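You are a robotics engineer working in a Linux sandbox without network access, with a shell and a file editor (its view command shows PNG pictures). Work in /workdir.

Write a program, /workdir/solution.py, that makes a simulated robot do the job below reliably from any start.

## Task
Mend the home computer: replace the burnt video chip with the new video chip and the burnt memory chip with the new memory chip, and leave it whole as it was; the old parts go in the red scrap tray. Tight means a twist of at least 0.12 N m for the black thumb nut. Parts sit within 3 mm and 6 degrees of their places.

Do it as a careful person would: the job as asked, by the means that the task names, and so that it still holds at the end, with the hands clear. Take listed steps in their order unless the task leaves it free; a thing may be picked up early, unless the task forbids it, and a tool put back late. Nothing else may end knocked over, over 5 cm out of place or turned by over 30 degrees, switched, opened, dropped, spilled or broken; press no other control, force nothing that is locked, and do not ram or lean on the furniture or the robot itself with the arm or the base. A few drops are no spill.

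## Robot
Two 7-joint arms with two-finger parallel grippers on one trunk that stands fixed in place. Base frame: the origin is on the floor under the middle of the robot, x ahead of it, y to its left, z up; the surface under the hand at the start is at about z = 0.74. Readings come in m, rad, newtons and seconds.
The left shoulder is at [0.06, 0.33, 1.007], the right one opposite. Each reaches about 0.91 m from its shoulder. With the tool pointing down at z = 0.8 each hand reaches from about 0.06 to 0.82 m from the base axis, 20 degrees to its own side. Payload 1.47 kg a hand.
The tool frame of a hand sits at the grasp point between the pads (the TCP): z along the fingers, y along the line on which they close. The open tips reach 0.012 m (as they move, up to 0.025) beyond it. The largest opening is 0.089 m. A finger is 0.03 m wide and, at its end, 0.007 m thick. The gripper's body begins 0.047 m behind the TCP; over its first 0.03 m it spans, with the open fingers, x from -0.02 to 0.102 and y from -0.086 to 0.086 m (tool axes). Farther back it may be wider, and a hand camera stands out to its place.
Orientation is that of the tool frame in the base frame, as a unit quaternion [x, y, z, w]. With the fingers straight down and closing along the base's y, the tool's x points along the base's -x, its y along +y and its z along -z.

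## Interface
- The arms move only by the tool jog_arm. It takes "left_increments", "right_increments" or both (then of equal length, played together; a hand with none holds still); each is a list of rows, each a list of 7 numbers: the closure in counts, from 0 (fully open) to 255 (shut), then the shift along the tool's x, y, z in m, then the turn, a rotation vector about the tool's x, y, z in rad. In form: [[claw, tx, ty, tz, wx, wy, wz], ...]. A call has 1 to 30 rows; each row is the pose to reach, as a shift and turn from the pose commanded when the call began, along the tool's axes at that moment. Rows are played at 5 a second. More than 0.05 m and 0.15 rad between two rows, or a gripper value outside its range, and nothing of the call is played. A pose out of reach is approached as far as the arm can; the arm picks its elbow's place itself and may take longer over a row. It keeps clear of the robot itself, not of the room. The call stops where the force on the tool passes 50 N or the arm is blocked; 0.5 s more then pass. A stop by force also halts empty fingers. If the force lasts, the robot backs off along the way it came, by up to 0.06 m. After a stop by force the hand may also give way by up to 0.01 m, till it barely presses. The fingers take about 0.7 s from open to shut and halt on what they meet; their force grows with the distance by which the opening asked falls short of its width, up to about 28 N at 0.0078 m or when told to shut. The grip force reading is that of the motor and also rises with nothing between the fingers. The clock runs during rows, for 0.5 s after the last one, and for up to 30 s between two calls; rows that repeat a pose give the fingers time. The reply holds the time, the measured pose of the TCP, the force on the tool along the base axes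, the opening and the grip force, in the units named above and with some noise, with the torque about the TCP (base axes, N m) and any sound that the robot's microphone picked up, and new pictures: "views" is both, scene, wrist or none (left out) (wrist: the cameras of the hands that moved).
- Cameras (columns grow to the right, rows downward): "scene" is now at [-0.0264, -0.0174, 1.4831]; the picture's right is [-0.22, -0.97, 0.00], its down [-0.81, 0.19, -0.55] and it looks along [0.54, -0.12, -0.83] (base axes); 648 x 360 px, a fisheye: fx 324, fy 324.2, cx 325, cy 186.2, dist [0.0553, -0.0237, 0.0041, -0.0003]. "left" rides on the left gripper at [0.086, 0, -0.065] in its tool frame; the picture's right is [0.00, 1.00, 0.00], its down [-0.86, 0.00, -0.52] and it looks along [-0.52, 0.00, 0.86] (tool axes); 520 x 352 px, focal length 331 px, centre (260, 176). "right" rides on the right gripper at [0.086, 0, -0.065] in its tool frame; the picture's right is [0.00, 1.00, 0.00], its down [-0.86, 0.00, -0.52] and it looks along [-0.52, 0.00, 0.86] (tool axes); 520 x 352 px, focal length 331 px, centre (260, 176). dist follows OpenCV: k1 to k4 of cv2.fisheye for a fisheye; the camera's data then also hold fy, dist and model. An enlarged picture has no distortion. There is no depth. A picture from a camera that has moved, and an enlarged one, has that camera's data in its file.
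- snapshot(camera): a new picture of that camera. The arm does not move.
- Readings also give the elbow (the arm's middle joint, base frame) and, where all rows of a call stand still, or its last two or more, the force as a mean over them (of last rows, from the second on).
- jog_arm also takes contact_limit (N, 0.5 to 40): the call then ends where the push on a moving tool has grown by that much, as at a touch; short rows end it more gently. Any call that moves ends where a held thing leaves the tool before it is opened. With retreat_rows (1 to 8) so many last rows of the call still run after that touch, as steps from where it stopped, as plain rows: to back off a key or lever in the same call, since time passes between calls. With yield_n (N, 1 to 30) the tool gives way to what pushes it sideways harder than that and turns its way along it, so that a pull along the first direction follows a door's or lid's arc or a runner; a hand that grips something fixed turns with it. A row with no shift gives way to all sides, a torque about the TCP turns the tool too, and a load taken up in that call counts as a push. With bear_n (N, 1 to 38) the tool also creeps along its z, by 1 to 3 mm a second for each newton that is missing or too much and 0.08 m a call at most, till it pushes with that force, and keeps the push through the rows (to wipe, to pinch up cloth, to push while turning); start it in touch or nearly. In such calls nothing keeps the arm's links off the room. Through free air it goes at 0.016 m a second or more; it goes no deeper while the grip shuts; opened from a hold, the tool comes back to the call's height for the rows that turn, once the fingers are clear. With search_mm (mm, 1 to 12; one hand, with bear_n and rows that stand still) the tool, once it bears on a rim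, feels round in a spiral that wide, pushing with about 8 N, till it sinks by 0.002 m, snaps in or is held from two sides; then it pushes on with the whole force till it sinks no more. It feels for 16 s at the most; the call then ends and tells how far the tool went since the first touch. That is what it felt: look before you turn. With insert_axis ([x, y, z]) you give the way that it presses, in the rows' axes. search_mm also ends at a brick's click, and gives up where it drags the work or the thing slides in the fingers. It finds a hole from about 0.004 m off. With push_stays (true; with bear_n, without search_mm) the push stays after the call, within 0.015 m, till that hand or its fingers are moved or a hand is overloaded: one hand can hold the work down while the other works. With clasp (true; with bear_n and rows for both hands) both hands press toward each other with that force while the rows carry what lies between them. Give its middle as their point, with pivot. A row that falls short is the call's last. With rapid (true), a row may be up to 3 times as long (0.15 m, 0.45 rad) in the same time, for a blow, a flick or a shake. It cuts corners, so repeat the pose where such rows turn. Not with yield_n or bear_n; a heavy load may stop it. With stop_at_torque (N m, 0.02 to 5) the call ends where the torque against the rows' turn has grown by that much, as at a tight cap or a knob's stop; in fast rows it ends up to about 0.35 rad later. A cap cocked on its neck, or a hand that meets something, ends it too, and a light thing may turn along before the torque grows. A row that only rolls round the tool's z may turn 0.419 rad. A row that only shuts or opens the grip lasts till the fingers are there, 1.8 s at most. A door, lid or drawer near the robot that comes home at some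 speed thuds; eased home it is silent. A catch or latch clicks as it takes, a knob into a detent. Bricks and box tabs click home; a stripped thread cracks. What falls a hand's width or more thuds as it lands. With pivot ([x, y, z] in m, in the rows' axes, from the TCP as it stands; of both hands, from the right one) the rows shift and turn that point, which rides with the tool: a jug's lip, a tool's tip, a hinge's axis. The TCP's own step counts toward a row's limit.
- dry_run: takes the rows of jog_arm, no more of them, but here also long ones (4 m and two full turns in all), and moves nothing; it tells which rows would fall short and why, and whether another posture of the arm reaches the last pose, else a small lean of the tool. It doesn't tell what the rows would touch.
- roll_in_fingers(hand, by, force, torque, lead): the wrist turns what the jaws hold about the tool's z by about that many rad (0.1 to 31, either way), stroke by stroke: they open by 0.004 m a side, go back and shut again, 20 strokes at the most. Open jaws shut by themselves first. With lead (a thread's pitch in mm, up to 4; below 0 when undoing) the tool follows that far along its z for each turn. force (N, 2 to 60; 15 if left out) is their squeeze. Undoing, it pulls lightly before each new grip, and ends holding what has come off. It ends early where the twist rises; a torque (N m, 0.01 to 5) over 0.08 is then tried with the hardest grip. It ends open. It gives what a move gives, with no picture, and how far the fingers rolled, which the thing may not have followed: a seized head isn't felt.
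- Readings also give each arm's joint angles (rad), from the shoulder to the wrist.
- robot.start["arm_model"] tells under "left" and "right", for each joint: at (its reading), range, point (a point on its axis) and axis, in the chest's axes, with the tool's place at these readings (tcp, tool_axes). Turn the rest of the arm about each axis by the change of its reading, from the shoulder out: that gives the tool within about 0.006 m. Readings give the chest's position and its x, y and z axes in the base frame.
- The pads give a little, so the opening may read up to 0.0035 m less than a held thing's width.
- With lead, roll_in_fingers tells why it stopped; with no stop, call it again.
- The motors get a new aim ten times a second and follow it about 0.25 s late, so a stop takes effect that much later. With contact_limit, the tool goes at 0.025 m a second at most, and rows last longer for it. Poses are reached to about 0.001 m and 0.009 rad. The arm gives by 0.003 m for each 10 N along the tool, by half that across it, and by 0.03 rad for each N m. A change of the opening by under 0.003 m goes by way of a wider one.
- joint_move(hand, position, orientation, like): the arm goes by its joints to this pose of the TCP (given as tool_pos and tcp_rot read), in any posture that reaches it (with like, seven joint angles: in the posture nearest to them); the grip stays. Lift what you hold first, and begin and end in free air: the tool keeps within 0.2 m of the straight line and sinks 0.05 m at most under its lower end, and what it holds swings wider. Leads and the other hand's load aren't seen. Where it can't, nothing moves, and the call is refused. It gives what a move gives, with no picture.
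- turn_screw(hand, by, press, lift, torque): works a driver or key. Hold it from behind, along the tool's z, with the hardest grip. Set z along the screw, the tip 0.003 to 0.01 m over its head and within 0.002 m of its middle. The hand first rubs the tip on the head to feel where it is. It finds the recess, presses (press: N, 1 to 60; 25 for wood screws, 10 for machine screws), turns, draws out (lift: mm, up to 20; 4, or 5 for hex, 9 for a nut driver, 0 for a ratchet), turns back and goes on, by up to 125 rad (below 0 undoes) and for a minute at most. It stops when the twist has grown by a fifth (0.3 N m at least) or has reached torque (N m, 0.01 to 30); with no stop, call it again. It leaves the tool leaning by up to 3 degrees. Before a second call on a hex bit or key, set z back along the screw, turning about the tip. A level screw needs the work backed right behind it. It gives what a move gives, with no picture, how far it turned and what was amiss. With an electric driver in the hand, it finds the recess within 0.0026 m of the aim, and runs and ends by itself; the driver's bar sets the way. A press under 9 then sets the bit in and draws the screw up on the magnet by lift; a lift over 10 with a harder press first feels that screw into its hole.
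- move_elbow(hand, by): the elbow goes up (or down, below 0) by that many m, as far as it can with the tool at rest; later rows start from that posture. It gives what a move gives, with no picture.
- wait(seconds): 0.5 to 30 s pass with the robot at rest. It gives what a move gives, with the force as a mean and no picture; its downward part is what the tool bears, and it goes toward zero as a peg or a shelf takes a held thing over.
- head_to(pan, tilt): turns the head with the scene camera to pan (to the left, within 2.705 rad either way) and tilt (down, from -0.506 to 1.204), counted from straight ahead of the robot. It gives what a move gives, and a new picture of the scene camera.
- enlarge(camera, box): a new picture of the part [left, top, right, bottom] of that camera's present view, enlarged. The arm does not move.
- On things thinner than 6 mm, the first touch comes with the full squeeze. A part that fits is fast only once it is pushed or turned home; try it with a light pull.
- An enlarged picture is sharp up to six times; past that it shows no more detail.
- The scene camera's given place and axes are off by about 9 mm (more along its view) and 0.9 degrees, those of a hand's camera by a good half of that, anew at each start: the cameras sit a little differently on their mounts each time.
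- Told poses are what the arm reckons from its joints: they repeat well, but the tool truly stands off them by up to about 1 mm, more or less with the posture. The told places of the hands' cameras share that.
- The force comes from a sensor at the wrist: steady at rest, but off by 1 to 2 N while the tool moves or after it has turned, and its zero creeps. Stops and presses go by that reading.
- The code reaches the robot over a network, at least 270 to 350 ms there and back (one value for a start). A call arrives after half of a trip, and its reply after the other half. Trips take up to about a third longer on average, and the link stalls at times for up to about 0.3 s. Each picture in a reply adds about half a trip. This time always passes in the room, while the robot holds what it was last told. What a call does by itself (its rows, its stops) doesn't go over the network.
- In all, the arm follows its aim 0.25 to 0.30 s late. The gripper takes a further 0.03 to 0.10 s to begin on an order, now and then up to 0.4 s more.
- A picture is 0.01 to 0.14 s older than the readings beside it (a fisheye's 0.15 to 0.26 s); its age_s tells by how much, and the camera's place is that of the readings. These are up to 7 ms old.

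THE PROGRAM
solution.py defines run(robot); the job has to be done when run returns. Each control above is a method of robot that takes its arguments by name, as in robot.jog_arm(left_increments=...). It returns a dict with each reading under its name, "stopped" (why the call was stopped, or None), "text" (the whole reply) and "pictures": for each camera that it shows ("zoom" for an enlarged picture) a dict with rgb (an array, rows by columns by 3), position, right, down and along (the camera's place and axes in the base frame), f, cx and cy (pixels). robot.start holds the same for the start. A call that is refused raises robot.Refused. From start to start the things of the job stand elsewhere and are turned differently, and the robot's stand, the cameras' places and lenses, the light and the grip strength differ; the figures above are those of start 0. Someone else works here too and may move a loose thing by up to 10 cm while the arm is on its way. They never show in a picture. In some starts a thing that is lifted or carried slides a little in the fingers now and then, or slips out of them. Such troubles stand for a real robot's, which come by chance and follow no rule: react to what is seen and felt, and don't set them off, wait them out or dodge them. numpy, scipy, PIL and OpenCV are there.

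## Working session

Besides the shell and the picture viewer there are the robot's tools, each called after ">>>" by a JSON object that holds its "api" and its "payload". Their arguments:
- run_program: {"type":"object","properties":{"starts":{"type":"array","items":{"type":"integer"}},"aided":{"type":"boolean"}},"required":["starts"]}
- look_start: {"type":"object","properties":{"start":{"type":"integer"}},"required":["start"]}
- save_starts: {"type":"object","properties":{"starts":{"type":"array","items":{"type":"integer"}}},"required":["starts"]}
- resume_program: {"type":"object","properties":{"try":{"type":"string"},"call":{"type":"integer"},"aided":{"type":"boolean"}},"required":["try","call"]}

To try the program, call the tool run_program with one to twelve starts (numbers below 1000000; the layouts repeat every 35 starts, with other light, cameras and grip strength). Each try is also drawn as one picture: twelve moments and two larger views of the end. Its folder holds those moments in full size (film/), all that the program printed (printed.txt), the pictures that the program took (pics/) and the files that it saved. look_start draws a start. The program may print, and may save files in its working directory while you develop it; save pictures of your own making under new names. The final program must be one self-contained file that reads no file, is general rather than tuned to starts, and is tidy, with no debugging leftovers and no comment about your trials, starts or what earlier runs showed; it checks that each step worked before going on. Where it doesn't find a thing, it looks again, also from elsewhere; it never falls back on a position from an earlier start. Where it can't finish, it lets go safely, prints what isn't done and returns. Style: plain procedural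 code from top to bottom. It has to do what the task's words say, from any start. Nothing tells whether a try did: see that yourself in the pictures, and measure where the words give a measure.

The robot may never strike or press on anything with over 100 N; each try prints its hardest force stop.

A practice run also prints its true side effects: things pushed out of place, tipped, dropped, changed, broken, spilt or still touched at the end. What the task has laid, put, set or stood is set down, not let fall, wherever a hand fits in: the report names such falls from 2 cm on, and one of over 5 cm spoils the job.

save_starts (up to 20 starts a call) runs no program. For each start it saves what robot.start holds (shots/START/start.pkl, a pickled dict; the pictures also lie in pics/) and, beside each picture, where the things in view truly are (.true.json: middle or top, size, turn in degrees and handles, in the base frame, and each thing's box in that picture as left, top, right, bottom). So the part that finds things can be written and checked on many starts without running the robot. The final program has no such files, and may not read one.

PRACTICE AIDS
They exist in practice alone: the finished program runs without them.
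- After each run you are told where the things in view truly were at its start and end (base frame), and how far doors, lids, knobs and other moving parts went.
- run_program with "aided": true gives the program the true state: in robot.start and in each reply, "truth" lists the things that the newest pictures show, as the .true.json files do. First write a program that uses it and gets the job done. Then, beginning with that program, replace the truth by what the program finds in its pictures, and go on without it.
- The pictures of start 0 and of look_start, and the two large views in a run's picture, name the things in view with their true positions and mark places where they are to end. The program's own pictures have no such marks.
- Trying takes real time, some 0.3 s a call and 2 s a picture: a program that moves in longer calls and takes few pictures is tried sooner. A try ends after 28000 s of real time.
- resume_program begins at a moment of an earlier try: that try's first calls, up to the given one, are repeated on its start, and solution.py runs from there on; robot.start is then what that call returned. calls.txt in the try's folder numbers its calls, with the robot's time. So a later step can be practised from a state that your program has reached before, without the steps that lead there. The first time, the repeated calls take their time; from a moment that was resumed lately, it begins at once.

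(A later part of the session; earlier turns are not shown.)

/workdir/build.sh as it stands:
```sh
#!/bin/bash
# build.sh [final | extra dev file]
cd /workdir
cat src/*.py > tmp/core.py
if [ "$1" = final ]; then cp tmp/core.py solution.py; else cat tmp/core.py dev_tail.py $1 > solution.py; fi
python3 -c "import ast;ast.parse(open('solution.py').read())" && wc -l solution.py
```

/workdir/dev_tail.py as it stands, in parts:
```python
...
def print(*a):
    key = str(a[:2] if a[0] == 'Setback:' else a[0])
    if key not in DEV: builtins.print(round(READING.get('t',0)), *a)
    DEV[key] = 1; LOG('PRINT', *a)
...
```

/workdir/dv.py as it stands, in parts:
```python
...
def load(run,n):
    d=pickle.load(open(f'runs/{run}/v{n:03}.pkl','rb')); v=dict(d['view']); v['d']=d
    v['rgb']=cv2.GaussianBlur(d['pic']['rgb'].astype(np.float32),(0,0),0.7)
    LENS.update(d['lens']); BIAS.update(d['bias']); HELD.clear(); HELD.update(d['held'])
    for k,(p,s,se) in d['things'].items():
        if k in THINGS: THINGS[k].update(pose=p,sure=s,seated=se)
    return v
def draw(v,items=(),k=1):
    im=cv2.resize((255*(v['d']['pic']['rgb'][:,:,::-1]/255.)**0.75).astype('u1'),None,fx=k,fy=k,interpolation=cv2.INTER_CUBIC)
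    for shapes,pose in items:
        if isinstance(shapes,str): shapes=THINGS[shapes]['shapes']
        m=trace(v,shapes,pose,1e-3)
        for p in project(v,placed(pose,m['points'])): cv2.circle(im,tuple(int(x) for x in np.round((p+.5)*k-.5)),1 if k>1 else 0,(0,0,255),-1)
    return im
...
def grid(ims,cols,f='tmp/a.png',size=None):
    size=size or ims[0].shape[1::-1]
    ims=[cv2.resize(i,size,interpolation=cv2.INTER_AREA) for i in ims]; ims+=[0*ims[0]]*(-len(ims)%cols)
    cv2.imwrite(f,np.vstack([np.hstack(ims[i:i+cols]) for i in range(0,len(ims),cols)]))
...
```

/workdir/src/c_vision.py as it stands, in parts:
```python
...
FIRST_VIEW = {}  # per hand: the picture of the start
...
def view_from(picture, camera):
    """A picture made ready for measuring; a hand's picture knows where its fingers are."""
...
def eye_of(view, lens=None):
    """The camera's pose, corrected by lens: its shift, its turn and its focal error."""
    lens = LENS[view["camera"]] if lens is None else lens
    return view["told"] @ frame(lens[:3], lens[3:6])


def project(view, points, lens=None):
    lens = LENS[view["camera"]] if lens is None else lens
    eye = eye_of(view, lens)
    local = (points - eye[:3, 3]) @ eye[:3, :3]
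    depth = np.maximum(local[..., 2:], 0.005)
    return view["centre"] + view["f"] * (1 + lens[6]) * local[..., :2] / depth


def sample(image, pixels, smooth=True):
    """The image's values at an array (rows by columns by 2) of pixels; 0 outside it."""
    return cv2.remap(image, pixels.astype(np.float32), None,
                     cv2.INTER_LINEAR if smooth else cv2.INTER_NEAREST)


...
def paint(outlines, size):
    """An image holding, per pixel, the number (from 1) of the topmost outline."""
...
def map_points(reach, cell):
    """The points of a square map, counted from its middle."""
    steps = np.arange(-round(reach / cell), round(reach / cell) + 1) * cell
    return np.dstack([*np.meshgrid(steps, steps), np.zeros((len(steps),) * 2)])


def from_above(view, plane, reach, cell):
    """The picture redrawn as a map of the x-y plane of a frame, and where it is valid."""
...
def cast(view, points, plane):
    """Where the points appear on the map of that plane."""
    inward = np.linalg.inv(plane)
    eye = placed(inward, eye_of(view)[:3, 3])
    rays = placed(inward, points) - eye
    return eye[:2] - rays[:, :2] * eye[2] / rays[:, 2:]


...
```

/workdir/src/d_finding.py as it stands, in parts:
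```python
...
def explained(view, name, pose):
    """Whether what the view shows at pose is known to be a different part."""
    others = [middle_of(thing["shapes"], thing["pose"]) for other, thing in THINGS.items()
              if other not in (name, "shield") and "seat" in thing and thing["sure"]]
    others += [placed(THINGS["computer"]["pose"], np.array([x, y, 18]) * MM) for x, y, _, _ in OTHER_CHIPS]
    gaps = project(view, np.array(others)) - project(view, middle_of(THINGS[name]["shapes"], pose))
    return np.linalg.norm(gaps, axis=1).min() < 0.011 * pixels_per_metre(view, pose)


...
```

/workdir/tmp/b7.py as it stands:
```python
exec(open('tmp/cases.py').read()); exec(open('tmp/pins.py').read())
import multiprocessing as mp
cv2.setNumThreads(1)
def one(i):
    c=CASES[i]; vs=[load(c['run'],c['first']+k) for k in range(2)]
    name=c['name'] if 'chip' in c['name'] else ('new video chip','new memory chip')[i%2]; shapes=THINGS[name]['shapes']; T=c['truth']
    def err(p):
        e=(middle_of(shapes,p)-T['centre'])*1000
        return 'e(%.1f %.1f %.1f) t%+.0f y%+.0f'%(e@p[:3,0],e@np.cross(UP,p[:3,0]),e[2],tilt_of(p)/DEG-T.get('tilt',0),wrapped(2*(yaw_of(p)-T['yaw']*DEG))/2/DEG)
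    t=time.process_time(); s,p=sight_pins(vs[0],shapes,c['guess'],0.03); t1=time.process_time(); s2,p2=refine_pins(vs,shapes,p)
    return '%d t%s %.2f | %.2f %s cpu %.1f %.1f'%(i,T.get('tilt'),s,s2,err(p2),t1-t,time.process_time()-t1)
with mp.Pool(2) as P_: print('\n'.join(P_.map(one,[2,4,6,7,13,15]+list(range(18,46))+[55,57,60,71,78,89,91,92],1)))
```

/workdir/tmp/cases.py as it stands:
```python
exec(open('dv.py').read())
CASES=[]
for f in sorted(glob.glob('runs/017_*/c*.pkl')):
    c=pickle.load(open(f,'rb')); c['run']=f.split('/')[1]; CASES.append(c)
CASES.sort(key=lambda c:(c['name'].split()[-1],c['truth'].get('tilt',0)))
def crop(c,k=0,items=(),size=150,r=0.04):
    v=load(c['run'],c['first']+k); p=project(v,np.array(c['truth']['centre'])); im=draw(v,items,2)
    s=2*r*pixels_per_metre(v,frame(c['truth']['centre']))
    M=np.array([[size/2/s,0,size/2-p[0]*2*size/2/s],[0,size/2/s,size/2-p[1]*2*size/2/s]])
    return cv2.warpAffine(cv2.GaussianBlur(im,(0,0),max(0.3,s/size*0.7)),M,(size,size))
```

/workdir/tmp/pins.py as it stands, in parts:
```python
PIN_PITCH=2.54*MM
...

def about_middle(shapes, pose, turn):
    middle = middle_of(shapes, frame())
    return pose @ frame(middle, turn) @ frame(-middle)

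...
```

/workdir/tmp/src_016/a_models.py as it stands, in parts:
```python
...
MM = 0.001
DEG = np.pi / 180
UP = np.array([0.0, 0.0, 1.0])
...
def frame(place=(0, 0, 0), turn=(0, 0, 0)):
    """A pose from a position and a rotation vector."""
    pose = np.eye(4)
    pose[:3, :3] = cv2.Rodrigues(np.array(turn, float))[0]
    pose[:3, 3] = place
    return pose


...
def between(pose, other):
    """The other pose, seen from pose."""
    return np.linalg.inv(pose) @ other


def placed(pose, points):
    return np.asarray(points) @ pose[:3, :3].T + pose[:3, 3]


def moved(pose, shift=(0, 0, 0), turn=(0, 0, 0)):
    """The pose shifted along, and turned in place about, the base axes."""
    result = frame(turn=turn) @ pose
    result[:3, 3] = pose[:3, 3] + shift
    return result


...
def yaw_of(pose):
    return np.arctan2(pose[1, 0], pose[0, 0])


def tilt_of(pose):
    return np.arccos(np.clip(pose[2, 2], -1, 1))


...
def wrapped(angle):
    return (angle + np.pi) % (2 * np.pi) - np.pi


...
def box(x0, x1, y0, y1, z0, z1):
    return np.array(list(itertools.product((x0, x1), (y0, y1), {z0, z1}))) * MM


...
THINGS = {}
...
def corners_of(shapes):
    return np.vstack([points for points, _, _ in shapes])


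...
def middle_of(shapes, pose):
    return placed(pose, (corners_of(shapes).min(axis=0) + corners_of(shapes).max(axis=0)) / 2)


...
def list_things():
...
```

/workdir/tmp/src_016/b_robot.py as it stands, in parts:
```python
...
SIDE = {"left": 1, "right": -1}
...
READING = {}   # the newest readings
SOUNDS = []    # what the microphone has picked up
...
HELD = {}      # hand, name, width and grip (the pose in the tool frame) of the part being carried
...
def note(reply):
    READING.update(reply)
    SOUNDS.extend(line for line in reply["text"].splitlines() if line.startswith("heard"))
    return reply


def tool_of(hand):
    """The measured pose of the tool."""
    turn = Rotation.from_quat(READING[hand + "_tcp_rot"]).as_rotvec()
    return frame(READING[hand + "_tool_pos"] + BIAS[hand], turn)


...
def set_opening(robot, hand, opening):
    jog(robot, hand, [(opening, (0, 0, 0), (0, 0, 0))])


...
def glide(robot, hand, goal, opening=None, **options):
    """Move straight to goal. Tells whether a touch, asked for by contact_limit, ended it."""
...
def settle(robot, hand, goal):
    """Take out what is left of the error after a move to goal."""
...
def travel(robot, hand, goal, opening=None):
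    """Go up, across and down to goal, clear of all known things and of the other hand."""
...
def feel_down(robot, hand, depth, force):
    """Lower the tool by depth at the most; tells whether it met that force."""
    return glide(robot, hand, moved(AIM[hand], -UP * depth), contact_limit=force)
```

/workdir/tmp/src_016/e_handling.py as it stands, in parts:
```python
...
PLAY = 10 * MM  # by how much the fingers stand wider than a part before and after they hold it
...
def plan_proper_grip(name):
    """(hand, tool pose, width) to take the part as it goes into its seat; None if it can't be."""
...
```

View /workdir/tmp/a.png

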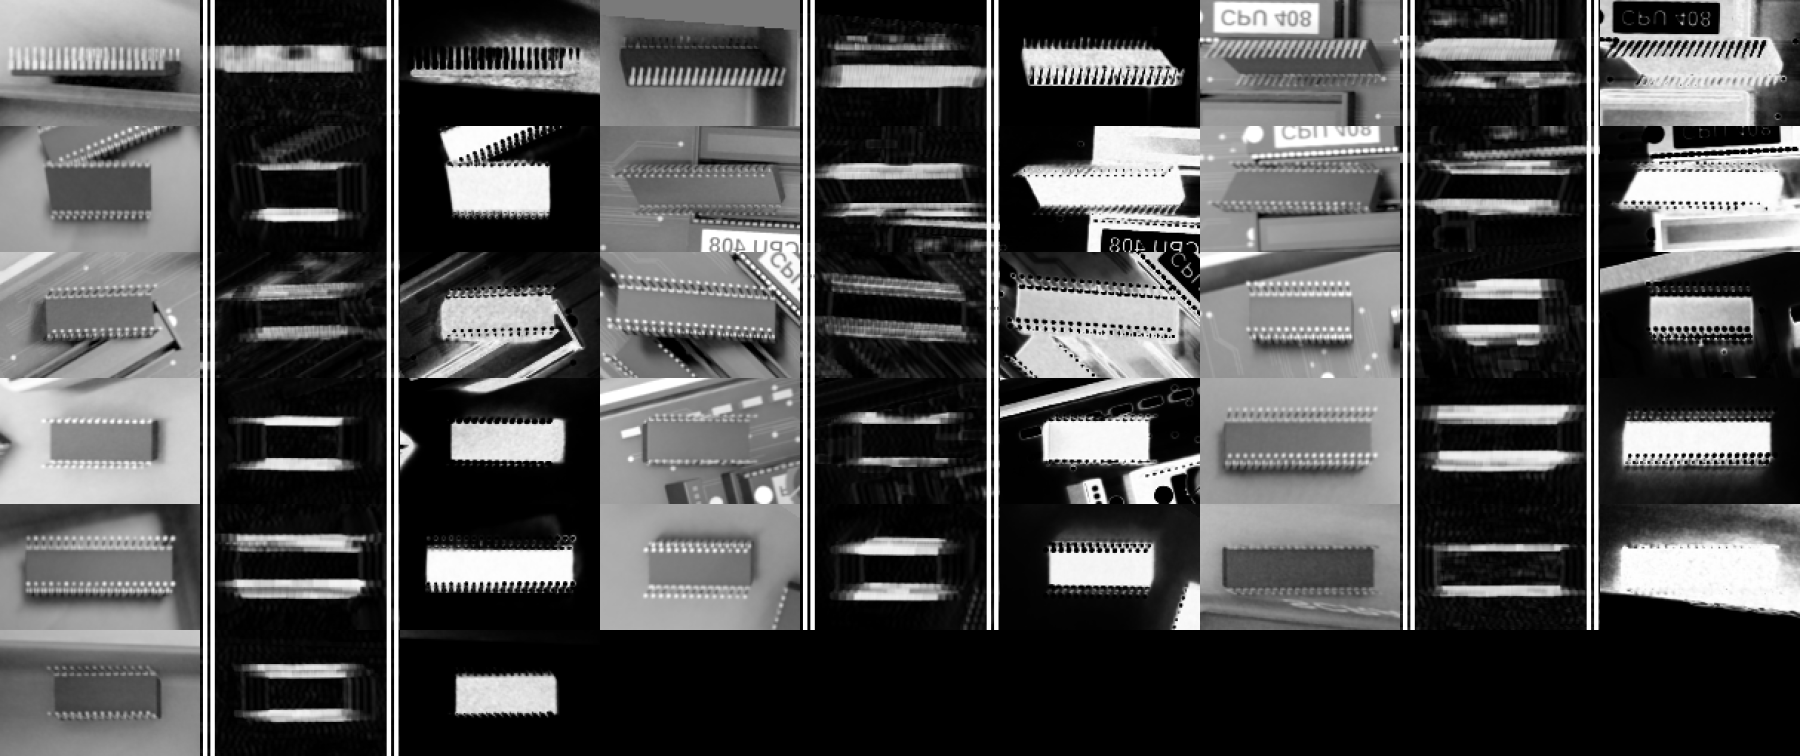

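```bash
cd /workdir && python3 - <<'E'
s=open('tmp/pins.py').read()
a=s.index('EPS='); b=s.index('def about_middle')
s=s[:a]+'''G=lambda k,d: float(os.environ.get(k,d))
EPS,TAU,TB,WB,PER=G('EPS',0.02),G('TAU',0.2),G('TB',0.65),G('WB',0.4),int(G('PER',4))
def pin_match(views, shapes, poses, reach):
    cell, half = PIN_PITCH / 5, corners_of(shapes)[:, 0].max() / MM
    plane = frame(middle_of(shapes, poses[0]), UP * yaw_of(poses[0])) @ frame(turn=(0, -np.arcsin(poses[0][2, 0]), 0))
    size = np.array([half + 8, 13]) * MM // cell
    shifts = map_points(reach + size[0] * cell, cell)
    scores = np.zeros((len(poses), *shifts.shape[:2])) - 9e9 * (abs(shifts).max(axis=2) > reach)
    for view in views:
        ground, valid = from_above(view, plane, reach + size[0] * cell, cell)
        ripple = ground[..., 0] - cv2.blur(ground[..., 0], (10, 1))
        beat = 2 * np.pi * np.float32(shifts[0, :, 0]) / PIN_PITCH
        power, *waves = (cv2.blur(ripple * factor, (5*PER, 1)) for factor in (ripple, np.cos(beat), np.sin(beat)))
        rhythm = 2 * cv2.blur(waves[0] ** 2 + waves[1] ** 2, (1, 3)) / (cv2.blur(power, (1, 3)) + EPS ** 2)
        black = valid*np.exp(-25 * (ground[..., 1:] ** 2).sum(axis=2) - 16 * np.maximum(ground[..., 0] - 4.4, 0) ** 2)
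        for score, pose in zip(scores, poses):
            near = np.sign(between(pose, eye_of(view))[1, 3])
            solids = [box(-half, half, -7 * near, -8 * near, 0, 6.5), box(-half, half, -7, 7, 4, 9),
                      box(-half, half, 7 * near, 8 * near, 0, 6.5)]
            numbers = paint([3*(cast(view, placed(pose, solid), plane) / cell + size)+1 for solid in solids], (6 * size[::-1] + 3).astype(int))
            pins, body = (cv2.resize(np.float32(mask), None, fx=1/3, fy=1/3, interpolation=cv2.INTER_AREA) for mask in (numbers % 2, numbers == 2))
            score += cv2.filter2D(rhythm - TAU, -1, pins) + WB * cv2.filter2D(black - rhythm - TB, -1, body)
    best, row, column = np.unravel_index(scores.argmax(), scores.shape)
    return scores.max() / len(views) / half / 40, moved(poses[best], plane[:3, :3] @ shifts[row, column])

'''+s[b:]
open('tmp/pins.py','w').write(s)
E
time OMP_NUM_THREADS=1 python3 tmp/b7.py | sed 's/ cpu.*//' | paste - - 
```

```text
2 t5 0.12 | 0.12 e(-35.7 22.2 -8.5) t+169 y-1	4 t12 0.26 | 0.15 e(-25.3 -4.6 -12.5) t+142 y+61
6 t13 -0.04 | -0.05 e(-3.6 4.4 -6.6) t+149 y+65	7 t25 0.13 | 0.25 e(8.9 5.6 -10.2) t+108 y-22
13 t0 0.34 | 0.89 e(43.2 42.9 -11.4) t+132 y+82	15 t0 0.24 | 0.21 e(-1.2 -7.6 -2.7) t+116 y+1
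18 t90 0.59 | 0.74 e(-1.1 0.5 3.3) t+16 y-0	19 t115 0.13 | 0.42 e(4.0 -0.1 6.8) t-11 y+0
20 t119 0.52 | 0.84 e(0.1 1.3 5.6) t-15 y+0	21 t129 0.79 | 0.95 e(-0.2 1.3 0.6) t-9 y+0
22 t138 0.99 | 0.70 e(10.8 -22.1 -2.4) t-18 y-23	23 t149 0.64 | 0.95 e(1.1 -1.0 0.4) t-7 y+0
24 t150 0.74 | 0.59 e(-1.0 2.4 1.3) t-16 y-1	25 t168 0.39 | 0.37 e(-2.9 0.6 8.0) t-48 y+0
26 t169 0.48 | 0.48 e(-7.3 -24.3 -5.5) t-11 y+42	27 t178 0.71 | 0.77 e(-0.8 0.9 0.4) t-14 y+0
28 t180 0.98 | 0.86 e(-0.1 1.0 0.0) t-12 y-2	29 t180 0.70 | 0.85 e(-0.3 -0.4 -0.5) t-8 y-1
30 t180 0.92 | 0.94 e(-0.0 1.8 0.5) t-56 y+1	31 t180 0.79 | 0.64 e(-1.5 -1.2 0.1) t-34 y+0
32 t180 0.83 | 0.74 e(-1.8 -0.8 -0.5) t-26 y-0	33 t180 0.63 | 0.63 e(-0.0 0.8 0.9) t-47 y+1
34 t180 0.84 | 0.71 e(-1.6 2.2 -2.9) t-38 y-0	35 t180 0.98 | 1.00 e(-0.5 0.1 -1.5) t-12 y-1
36 t180 0.56 | 0.67 e(-0.5 -0.2 -0.5) t-14 y+1	37 t180 0.72 | 0.68 e(-0.2 1.7 -0.5) t-42 y+2
38 t180 0.72 | 0.55 e(-0.2 1.3 -1.0) t-46 y+0	39 t180 0.87 | 0.57 e(0.1 -4.4 -3.3) t-68 y+2
40 t180 0.11 | 0.27 e(-27.3 48.2 -5.7) t-48 y-56	41 t180 0.62 | 0.92 e(-0.0 1.2 0.9) t-16 y+0
42 t180 0.79 | 0.63 e(-0.5 -1.1 1.9) t-30 y+0	43 t180 0.82 | 0.68 e(-0.0 -0.7 -0.5) t-8 y-0
44 t180 0.62 | 0.57 e(1.7 1.5 -0.5) t-46 y-0	45 t180 0.06 | 0.48 e(1.5 -0.0 1.8) t-48 y+1
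55 t90 0.04 | 0.07 e(20.6 -25.1 -10.1) t+8 y+7	57 t90 -0.10 | 0.08 e(-20.5 -0.6 -17.4) t+62 y+10
60 t90 0.15 | 0.16 e(-21.0 -2.6 -9.8) t+75 y+74	71 t90 0.01 | 0.12 e(-25.6 3.3 -29.7) t+84 y+73
78 t180 0.44 | 0.29 e(0.8 -24.4 -8.7) t-60 y-25	89 t34 0.09 | 0.08 e(13.3 16.4 -12.7) t+48 y+1
91 t90 0.38 | 0.21 e(-30.5 22.8 -4.4) t+60 y+7	92 t90 0.19 | 0.29 e(1.1 -32.0 -14.2) t+68 y-51
real	1m6.274s
user	2m0.318s
sys	0m2.938s
```

```bash
cd /workdir && cat > tmp/z.py <<'E'
exec(open('tmp/cases.py').read()); exec(open('tmp/pins.py').read())
ims=[]
for i in (30,31,33,34,37,38,39,44,45):
    c=CASES[i]; T=c['truth']; shapes=THINGS[c['name']]['shapes']; vs=[load(c['run'],c['first']+k) for k in range(3)]
    pose=frame(T['centre'],UP*T['yaw']*DEG)@frame(turn=(np.pi,0,0))@frame(-middle_of(shapes,frame()))
    print(i,[' '.join('%.2f'%max(pin_match(vs[:2],shapes,[moved(about_middle(shapes,pose,(r*DEG,0,0)),UP*z*MM)],3*MM)[0] for z in (-2,-1,0,1)) for r in range(-60,61,10))])
    pose=pin_match(vs[:2],shapes,[moved(pose,-UP*.5*MM)],2*MM)[1]
    if i in (30,33,39):
      for v in vs:
        im=draw(v,[],4); h=corners_of(shapes)[:,0].max()/MM
        for b,col in ((box(-h,h,7,8,0,6.5),(0,0,255)),(box(-h,h,-7,-8,0,6.5),(0,0,255)),(box(-h,h,-7,7,4,9),(0,255,0))):
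            cv2.polylines(im,[cv2.convexHull(((project(v,placed(pose,b))+.5)*4).astype(np.int32))],True,col)
        p=((project(v,np.array(T['centre']))+.5)*4); ims.append(cv2.getRectSubPix(im,(700,700),tuple(p)))
grid(ims,3,size=(500,500))
E
python3 tmp/z.py
```

```text
30 ['0.91 0.89 0.58 0.28 0.16 0.42 0.68 0.93 0.84 0.58 0.30 0.22 0.11']
31 ['0.11 0.29 0.52 0.61 0.61 0.52 0.47 0.45 0.56 0.63 0.56 0.29 0.11']
33 ['0.42 0.60 0.62 0.51 0.36 0.36 0.56 0.75 0.65 0.45 0.17 0.10 0.06']
34 ['0.17 0.18 0.41 0.67 0.84 0.79 0.65 0.63 0.66 0.67 0.69 0.63 0.41']
37 ['0.37 0.58 0.65 0.63 0.59 0.55 0.60 0.71 0.70 0.54 0.25 0.12 0.10']
38 ['0.18 0.18 0.29 0.53 0.68 0.67 0.40 0.30 0.35 0.47 0.53 0.54 0.40']
39 ['0.47 0.45 0.44 0.40 0.42 0.47 0.68 0.86 0.72 0.47 0.12 0.14 0.19']
44 ['0.38 0.53 0.54 0.53 0.51 0.48 0.46 0.64 0.73 0.59 0.31 0.11 0.13']
45 ['0.30 0.48 0.50 0.43 0.39 0.40 0.43 0.63 0.66 0.52 0.25 0.09 0.09']
```

View /workdir/tmp/a.png

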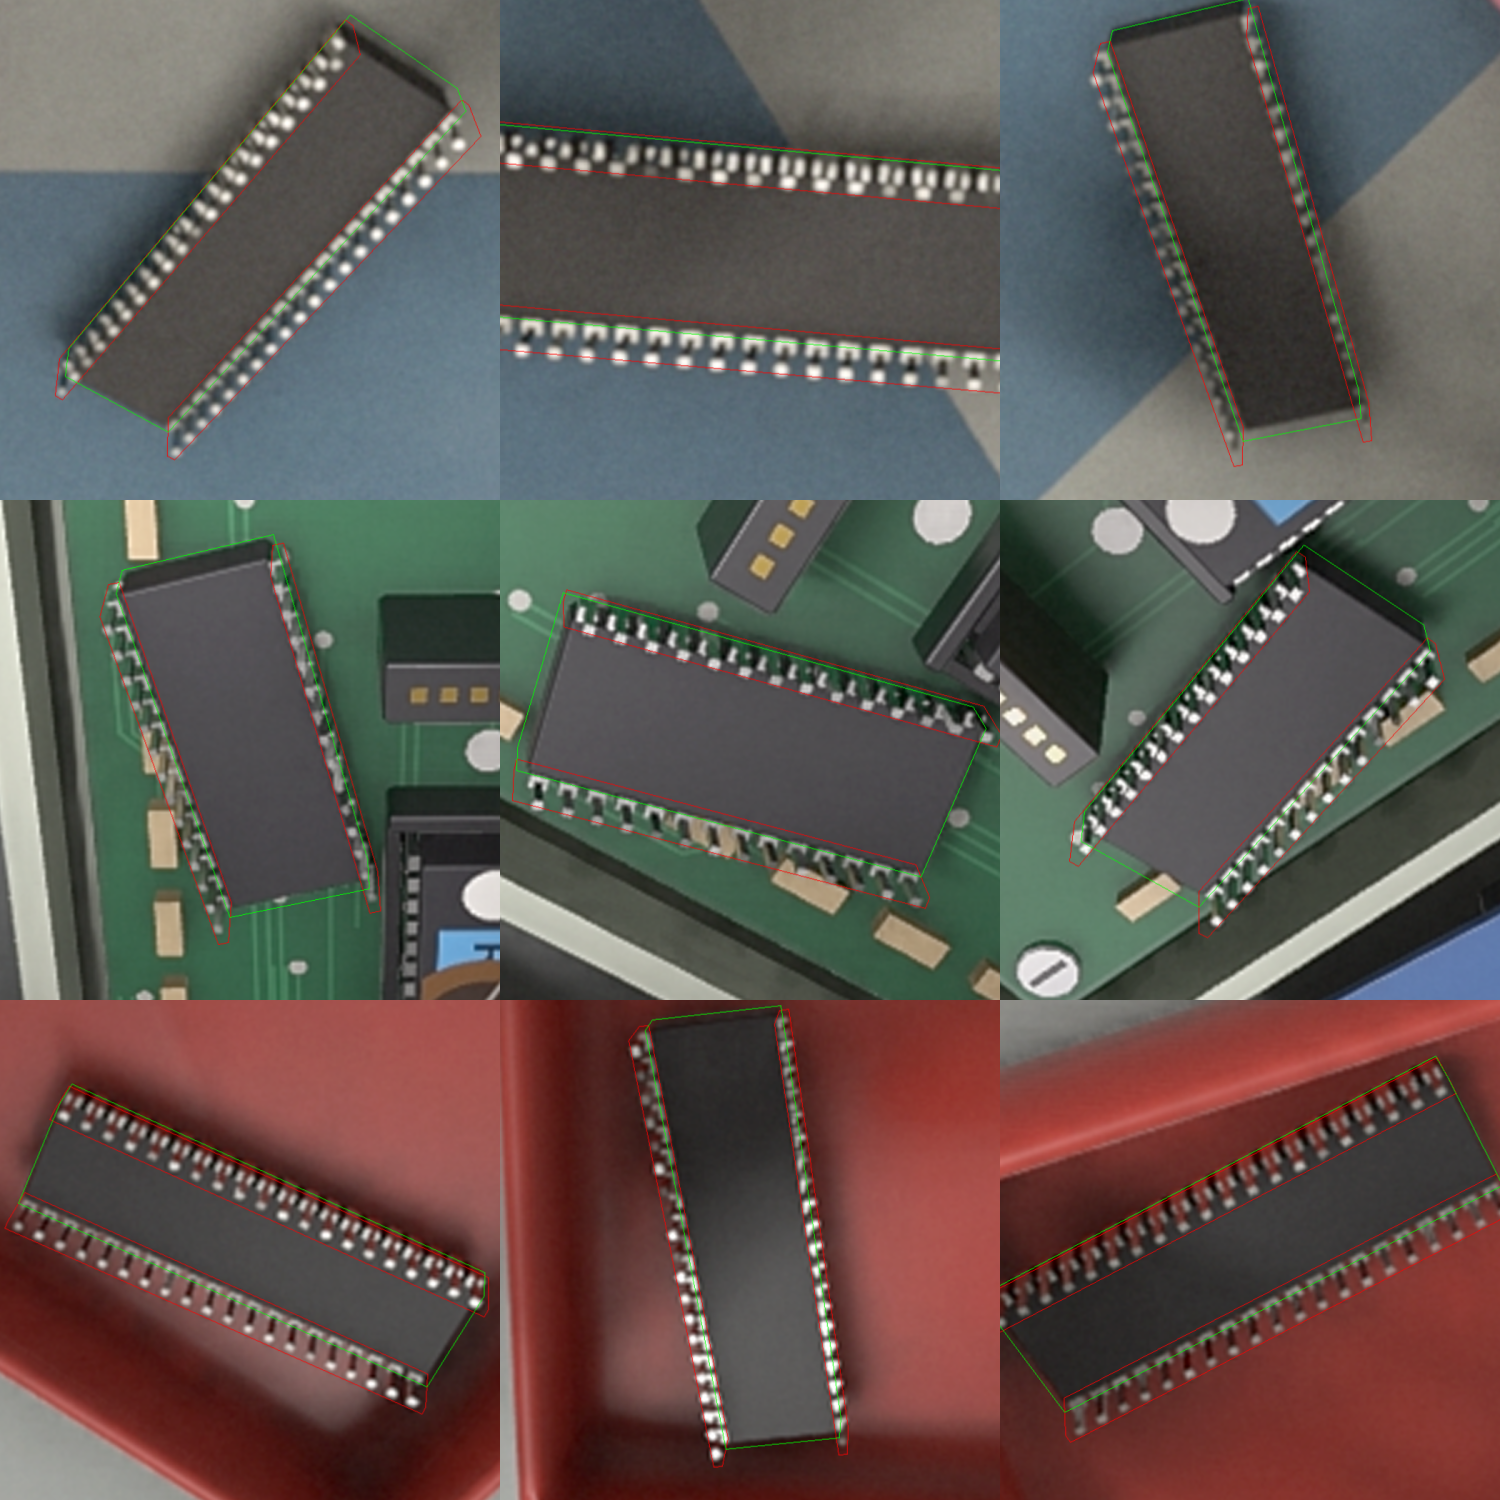

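```bash
cd /workdir && cat > tmp/pins.py <<'E'
PIN_PITCH=2.54*MM
G=lambda k,d: float(os.environ.get(k,d))
EPS,TAU,TB,WB,PER,BL=G('EPS',0.02),G('TAU',0.3),G('TB',0.65),G('WB',0.4),int(G('PER',4)),int(G('BL',1))
def pin_maps(view, plane, reach):
    ground, valid = from_above(view, plane, reach, PIN_PITCH / 5)
    ripple = ground[..., 0] - cv2.blur(ground[..., 0], (5, 1))
    beat = np.arange(len(ground), dtype=np.float32) * 2 * np.pi / 5
    power, *waves = (cv2.blur(ripple * factor, (5*PER, 1)) for factor in (ripple, np.cos(beat), np.sin(beat)))
    rhythm = 2 * cv2.blur(waves[0] ** 2 + waves[1] ** 2, (1, BL)) / (cv2.blur(power, (1, BL)) + EPS ** 2)
    black = np.exp(-25 * (ground[..., 1:] ** 2).sum(axis=2) - 16 * np.maximum(ground[..., 0] - 4.4, 0) ** 2)
    return rhythm - TAU, WB * (valid * black - rhythm - TB)

def pin_match(views, shapes, poses, reach):
    cell, half = PIN_PITCH / 5, corners_of(shapes)[:, 0].max() / MM
    plane = frame(middle_of(shapes, poses[0]), UP * yaw_of(poses[0])) @ frame(turn=(0, -np.arcsin(poses[0][2, 0]), 0))
    size = np.array([half + 8, 13]) * MM // cell
    shifts = map_points(reach + size[0] * cell, cell)
    scores = np.zeros((len(poses), *shifts.shape[:2])) - 9e9 * (abs(shifts).max(axis=2) > reach)
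    for view in views:
        maps = pin_maps(view, plane, reach + size[0] * cell)
        for score, pose in zip(scores, poses):
            near = np.sign(between(pose, eye_of(view))[1, 3])
            solids = [box(0.6-half, half-0.6, -7 * near, -7.9 * near, 0, 6.5), box(-half, half, -7, 7, 4, 9),
                      box(0.6-half, half-0.6, 7 * near, 7.9 * near, 0, 6.5)]
            numbers = paint([3*(cast(view, placed(pose, solid), plane) / cell + size)+1 for solid in solids], (6 * size[::-1] + 3).astype(int))
            for layer, mask in zip(maps, (numbers % 2, numbers == 2)):
                score += cv2.filter2D(layer, -1, cv2.resize(np.float32(mask), None, fx=1/3, fy=1/3, interpolation=cv2.INTER_AREA))
    best, row, column = np.unravel_index(scores.argmax(), scores.shape)
    return scores.max() / len(views) / half / 40, moved(poses[best], plane[:3, :3] @ shifts[row, column])

def about_middle(shapes, pose, turn):
    middle = middle_of(shapes, frame())
    return pose @ frame(middle, turn) @ frame(-middle)

def overturned(shapes, middle, yaw, step):
    return [frame(middle, UP * yaw) @ frame(turn=(roll, 0, 0)) @ frame(-middle_of(shapes, frame())) for roll in np.arange(90, 271, step) * DEG]

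def spot_pins(view, shapes, middle, reach):
    return [pin_match([view], shapes, overturned(shapes, middle, yaw, 30), reach) for yaw in np.arange(0, 180, 6) * DEG]

def refine_pins(views, shapes, pose):
    middle = middle_of(shapes, pose)
    ray = middle - eye_of(views[0])[:3, 3]
    score, pose = max((pin_match(views, shapes, overturned(shapes, middle + ray * share, yaw_of(pose), 30), 4 * MM) for share in np.arange(-0.2, 0.21, 0.015)), key=first)
    for step in (2, 2, 2, 1, 1, 1, 0.5, 0.5):
        for turn, shift in ((ray/np.linalg.norm(ray)*1.5*DEG, 0*UP), (np.cross(ray,pose[:3,0])/np.linalg.norm(ray)*3*DEG, 0*UP), (pose[:3,0]*8*DEG, 0*UP), (0*UP, ray*0.006)):
            m = middle_of(shapes, pose)
            score, pose = max([(score, pose)] + [pin_match(views, shapes, [frame(m + s*step*shift, s*step*turn) @ frame(-m) @ pose], 2 * MM) for s in (1, -1)], key=first)
    return score, pose
E
cat > tmp/b7.py <<'E'
exec(open('tmp/cases.py').read()); exec(open('tmp/pins.py').read())
import multiprocessing as mp
cv2.setNumThreads(1)
def one(i):
    c=CASES[i]; vs=[load(c['run'],c['first']+k) for k in range(3)]
    name=c['name'] if 'chip' in c['name'] else ('burnt video chip','burnt memory chip')[i%2]; shapes=THINGS[name]['shapes']; T=c['truth']
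    def err(p):
        e=(middle_of(shapes,p)-T['centre'])*1000
        return (e@p[:3,0],e@np.cross(UP,p[:3,0]),e[2],tilt_of(p)/DEG-T.get('tilt',0),wrapped(2*(yaw_of(p)-T['yaw']*DEG))/2/DEG)
    found=sorted([f for f in spot_pins(vs[0],shapes,middle_of(shapes,c['guess']),0.03) if not explained(vs[0],name,f[1])],key=first)
    s=found[-1][0]; s2,p2=max((refine_pins(vs,shapes,p) for _,p in found[-2:]),key=first)
    return '%d t%s %.2f | %.2f '%(i,T.get('tilt'),s,s2)+'e(%.1f %.1f %.1f) t%+.0f y%+.0f'%err(p2),err(p2),s2
pos=[i for i in range(18,46) if i not in (19,40)]
with mp.Pool(2) as P_: R=P_.map(one,pos+([] if len(sys.argv)>1 else [19,2,4,7,13,15,78,91,92]),1)
if len(sys.argv)<2: print('\n'.join(r[0] for r in R))
E=np.abs([r[1] for r in R[:len(pos)]]); print(np.median(E,axis=0),np.percentile(E,90,axis=0),E.max(axis=0),'min score %.2f'%min(r[2] for r in R[:len(pos)]))
E
time OMP_NUM_THREADS=1 python3 tmp/b7.py | paste - - 
```

```text
18 t90 0.42 | 0.50 e(0.7 2.2 5.0) t+3 y+1	20 t119 0.32 | 0.60 e(-0.6 0.5 2.9) t-31 y+0
21 t129 0.52 | 0.69 e(0.3 0.8 -0.2) t-2 y-0	22 t138 0.46 | 0.65 e(0.2 0.4 -0.7) t-6 y+0
23 t149 0.47 | 0.83 e(0.9 -0.5 -0.0) t-1 y+0	24 t150 0.63 | 0.94 e(-0.6 -0.6 -0.0) t-2 y+0
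25 t168 0.20 | 0.44 e(-0.1 0.1 -0.6) t-6 y+0	26 t169 0.06 | 0.58 e(0.2 -0.2 1.0) t-3 y-1
27 t178 0.60 | 0.60 e(-0.8 -0.0 -0.5) t-5 y-0	28 t180 0.77 | 0.70 e(-0.1 0.4 -1.0) t-4 y-0
29 t180 0.51 | 0.60 e(-0.3 -0.5 -0.6) t-7 y-1	30 t180 0.65 | 0.69 e(0.3 -0.0 -1.0) t-10 y+1
31 t180 0.70 | 0.55 e(-0.8 -0.4 -1.1) t-4 y+1	32 t180 0.74 | 0.62 e(-1.2 -0.4 -1.5) t-7 y-0
33 t180 0.50 | 0.63 e(-0.2 -0.4 -1.0) t-9 y+1	34 t180 0.54 | 0.67 e(-1.3 0.2 -1.1) t-7 y-0
35 t180 0.82 | 0.81 e(-0.6 -0.1 -1.0) t-8 y-0	36 t180 0.39 | 0.58 e(-0.4 -0.1 -0.3) t-8 y+1
37 t180 0.47 | 0.64 e(-0.5 0.2 -2.3) t-7 y+2	38 t180 0.46 | 0.57 e(0.4 -0.4 -1.4) t-11 y-0
39 t180 0.69 | 0.67 e(0.1 0.5 -1.1) t-4 y-0	41 t180 -0.02 | 0.74 e(0.3 0.5 -1.0) t-7 y+1
42 t180 0.56 | 0.41 e(-1.6 -1.0 -0.2) t-8 y-1	43 t180 0.61 | 0.48 e(0.2 0.1 -1.0) t-0 y-0
44 t180 0.36 | 0.55 e(1.5 -0.5 -1.0) t-10 y-1	45 t180 -0.16 | 0.44 e(1.0 0.6 -1.0) t-15 y-1
19 t115 -0.02 | 0.05 e(-9.4 86.7 -13.6) t-1 y+76	2 t5 0.04 | -0.11 e(10.7 8.3 -10.0) t+149 y-73
4 t12 0.18 | -0.03 e(-27.1 -1.5 -11.3) t+149 y+64	7 t25 0.07 | -0.06 e(-3.6 2.3 -0.6) t+128 y-38
13 t0 0.26 | 0.11 e(40.1 44.2 -11.8) t+130 y+80	15 t0 0.07 | -0.07 e(-0.3 -6.1 -4.8) t+66 y+1
78 t180 0.25 | -0.05 e(2.4 -27.2 -13.0) t-62 y-24	91 t90 -0.12 | -0.26 e(-24.1 -24.0 9.4) t+8 y-81
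92 t90 0.04 | 0.10 e(1.1 -32.7 -15.1) t+86 y-51	[0.45 0.41 1.   6.74 0.46] [ 1.23  0.7   1.9  10.29  0.98] [ 1.6   2.21  5.03 30.73  1.87] min score 0.41
real	2m31.263s
user	4m49.115s
sys	0m1.365s
```

```bash
cd /workdir && cat > tmp/z.py <<'E'
exec(open('tmp/cases.py').read())
ims=[]
def top(v,z,cx,cy):
    pl=THINGS['computer']['pose']@frame(np.array((cx,cy,z))*MM)
    px=project(v,placed(pl,map_points(0.055,0.00025))); im=sample(v['d']['pic']['rgb'],px); im=(255*(im[...,::-1]/255.)**.65).astype('u1').copy()
    for k in range(-50,51,10):
        p=int(220+k*4); cv2.line(im,(p,0),(p,8),(0,255,255)); cv2.line(im,(0,p),(8,p),(0,255,255))
        cv2.putText(im,str(cx+k),(p-8,20),0,0.35,(0,255,255)); cv2.putText(im,str(cy+k),(10,p+3),0,0.35,(0,255,255))
        for j in range(-50,51,10): cv2.circle(im,(p,int(220+j*4)),1,(0,255,255))
    return im
for i,k,z,c in ((44,0,17.3,(0,30)),(44,1,17.3,(0,30)),(37,0,17.3,(0,-40)),(37,0,26,(0,-40)),(33,1,26,(-20,-40))):
    ims.append(top(load(CASES[i]['run'],CASES[i]['first']+k),z,*c))
ims.append(top(load('017_start1',7),25,110,20))
grid(ims,3)
E
python3 tmp/z.py
```

```text
(no output)
```

View /workdir/tmp/a.png

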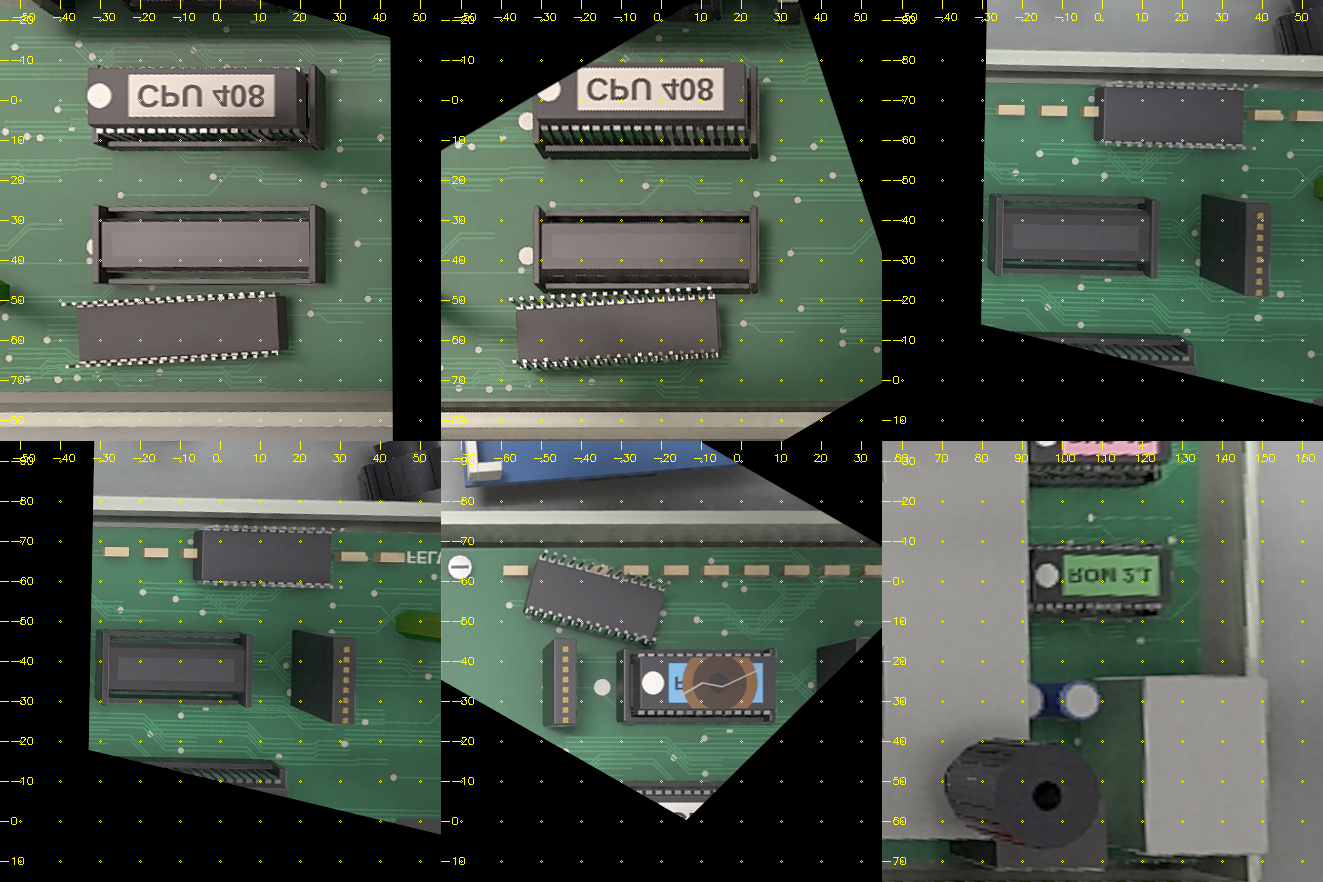

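```bash
cd /workdir && grep ">>>" runs/016_start3/log.txt | sed -n 5,9p; cat > x_deep.py <<'E'

def restore(robot, f):
    for table in (READING, SOUNDS, HELD): table.clear()
    note(robot.start); list_things()
    d = pickle.load(open(f, 'rb'))
    for k, t in d.pop('THINGS').items(): THINGS[k].update({a: t[a] for a in ('pose', 'sure', 'seated') if a in t})
    for k, x in d.items(): globals()[k].update(x)
    for hand in SIDE: FIRST_VIEW[hand] = view_from(robot.snapshot(camera=hand)['pictures'][hand], hand)
def _run(robot):
    restore(robot, '/workdir/runs/016_start3/s%04d.pkl' % CALL)
    name = 'burnt video chip'
    hand, tool, width = plan_proper_grip(name)
    travel(robot, hand, moved(tool, UP * 0.02), width + PLAY)
    def say(w): builtins.print(w, 'tips %.1f' % ((tool_of(hand)[2, 3] - tool[2, 3]) / MM + 5.2), READING[hand + '_force'], READING[hand + '_opening'], SOUNDS); SOUNDS.clear()
    for tips in (4.5, 3.8, 3.0, 2.2, 1.4):
        g = moved(tool, UP * (tips - 5.2) * MM)
        glide(robot, hand, g, contact_limit=5); settle(robot, hand, g); say('asked %.1f' % tips)
        set_opening(robot, hand, 0.0); say('  shut')
        set_opening(robot, hand, width + PLAY)
    glide(robot, hand, moved(tool, UP * 0.002)); set_opening(robot, hand, 0.0175)
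    feel_down(robot, hand, 0.012, 4); say('felt')
E
echo "CALL=$(grep '>>> scrap burnt video' runs/016_start3/log.txt | awk '{print $8}')" | tee -a x_deep.py; ./build.sh x_deep.py
```

```text
 403.5  >>> take_off heat sink call 150 real 670
 423.4  >>> scrap burnt video chip call 162 real 693
 479.1  >>> fit new video chip call 197 real 761
 592.4  >>> fit heat sink call 270 real 880
 629.4  >>> take_off clock board call 297 real 919
CALL=162
1678 solution.py
```

>>> {"api": "resume_program", "payload": {"try": "016_start3", "call": 162, "aided": true}}

```text
start 3: the program ran to its end; ended at 461 s after 30 calls; force stops 0; side effects: none; picture: runs/018_start3/film.png
truly, at the start (base frame, m): tin shield middle [0.565, 0.018, 0.777], turned -90.0 degrees; new video chip middle [0.696, 0.074, 0.748], turned 123.0 degrees; new memory chip middle [0.385, -0.014, 0.745], turned 155.0 degrees; sound chip middle [0.527, -0.096, 0.758], turned -90.0 degrees; system chip middle [0.563, -0.096, 0.758], turned -90.0 degrees; black thumb nut middle [0.613, 0.08, 0.791], turned -90.0 degrees; black thumb nut middle [0.613, -0.044, 0.791], turned -90.0 degrees; black thumb nut middle [0.517, -0.044, 0.791], turned -90.0 degrees; scrap top [0.74, -0.085, 0.744], turned -90.0 degrees; control panel middle [0.59, -0.285, 0.753], turned 0.0 degrees; panel rest middle [0.59, -0.285, 0.746], turned 0.0 degrees; arcade stick case middle [0.565, -0.53, 0.771], turned -90.0 degrees; lever unit middle [0.725, -0.405, 0.781], turned -90.0 degrees; chip pad middle [0.75, 0.069, 0.744], turned -81.0 degrees; dust washer middle [0.76, -0.325, 0.751], turned 90.0 degrees
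truly, at the end (base frame, m): tin shield middle [0.505, 0.255, 0.764], turned -90.0 degrees; processor chip middle [0.566, 0.022, 0.758], turned -90.0 degrees; new memory chip middle [0.385, -0.014, 0.745], turned 155.0 degrees; sound chip middle [0.527, -0.096, 0.758], turned -90.0 degrees; system chip middle [0.563, -0.096, 0.758], turned -90.0 degrees; heat sink middle [0.676, 0.2, 0.749], turned -90.0 degrees; clock board middle [0.53, 0.024, 0.769], turned -90.0 degrees; black thumb nut middle [0.613, 0.199, 0.748], turned -30.0 degrees; red scrap tray middle [0.74, -0.085, 0.751], turned -90.0 degrees; arcade stick case middle [0.565, -0.53, 0.771], turned -90.0 degrees; thumb nut middle [0.725, -0.585, 0.748], turned 90.0 degrees; thumb nut middle [0.725, -0.64, 0.748], turned 90.0 degrees; encoder board middle [0.725, -0.505, 0.745], turned -90.0 degrees; shaft sleeve middle [0.78, -0.56, 0.759], turned 90.0 degrees; control panel middle [0.59, -0.285, 0.753], turned 0.0 degrees; panel rest middle [0.59, -0.285, 0.746], turned 0.0 degrees
asked 4.5 tips 4.9 [-0.1, -0.1, 0.4] 0.026 []
  shut tips 5.4 [-1.4, 0.8, 2.0] 0.0139 []
asked 3.8 tips 3.8 [-0.2, 0.2, -0.4] 0.026 []
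  shut tips 3.6 [-0.4, 0.2, -0.2] 0.0161 []
asked 3.0 tips 2.6 [0.0, -0.1, -0.1] 0.026 []
  shut tips 3.0 [1.1, -0.3, 0.0] 0.0161 []
asked 2.2 tips 2.1 [0.2, 0.0, -0.1] 0.026 []
  shut tips 2.2 [0.2, 0.1, 0.4] 0.0161 []
asked 1.4 tips 1.1 [-0.1, -0.1, 0.1] 0.026 []
  shut tips 1.0 [-0.4, 0.5, 0.1] 0.0192 []
felt tips 1.6 [-0.3, -0.6, 0.3] 0.018 []
```

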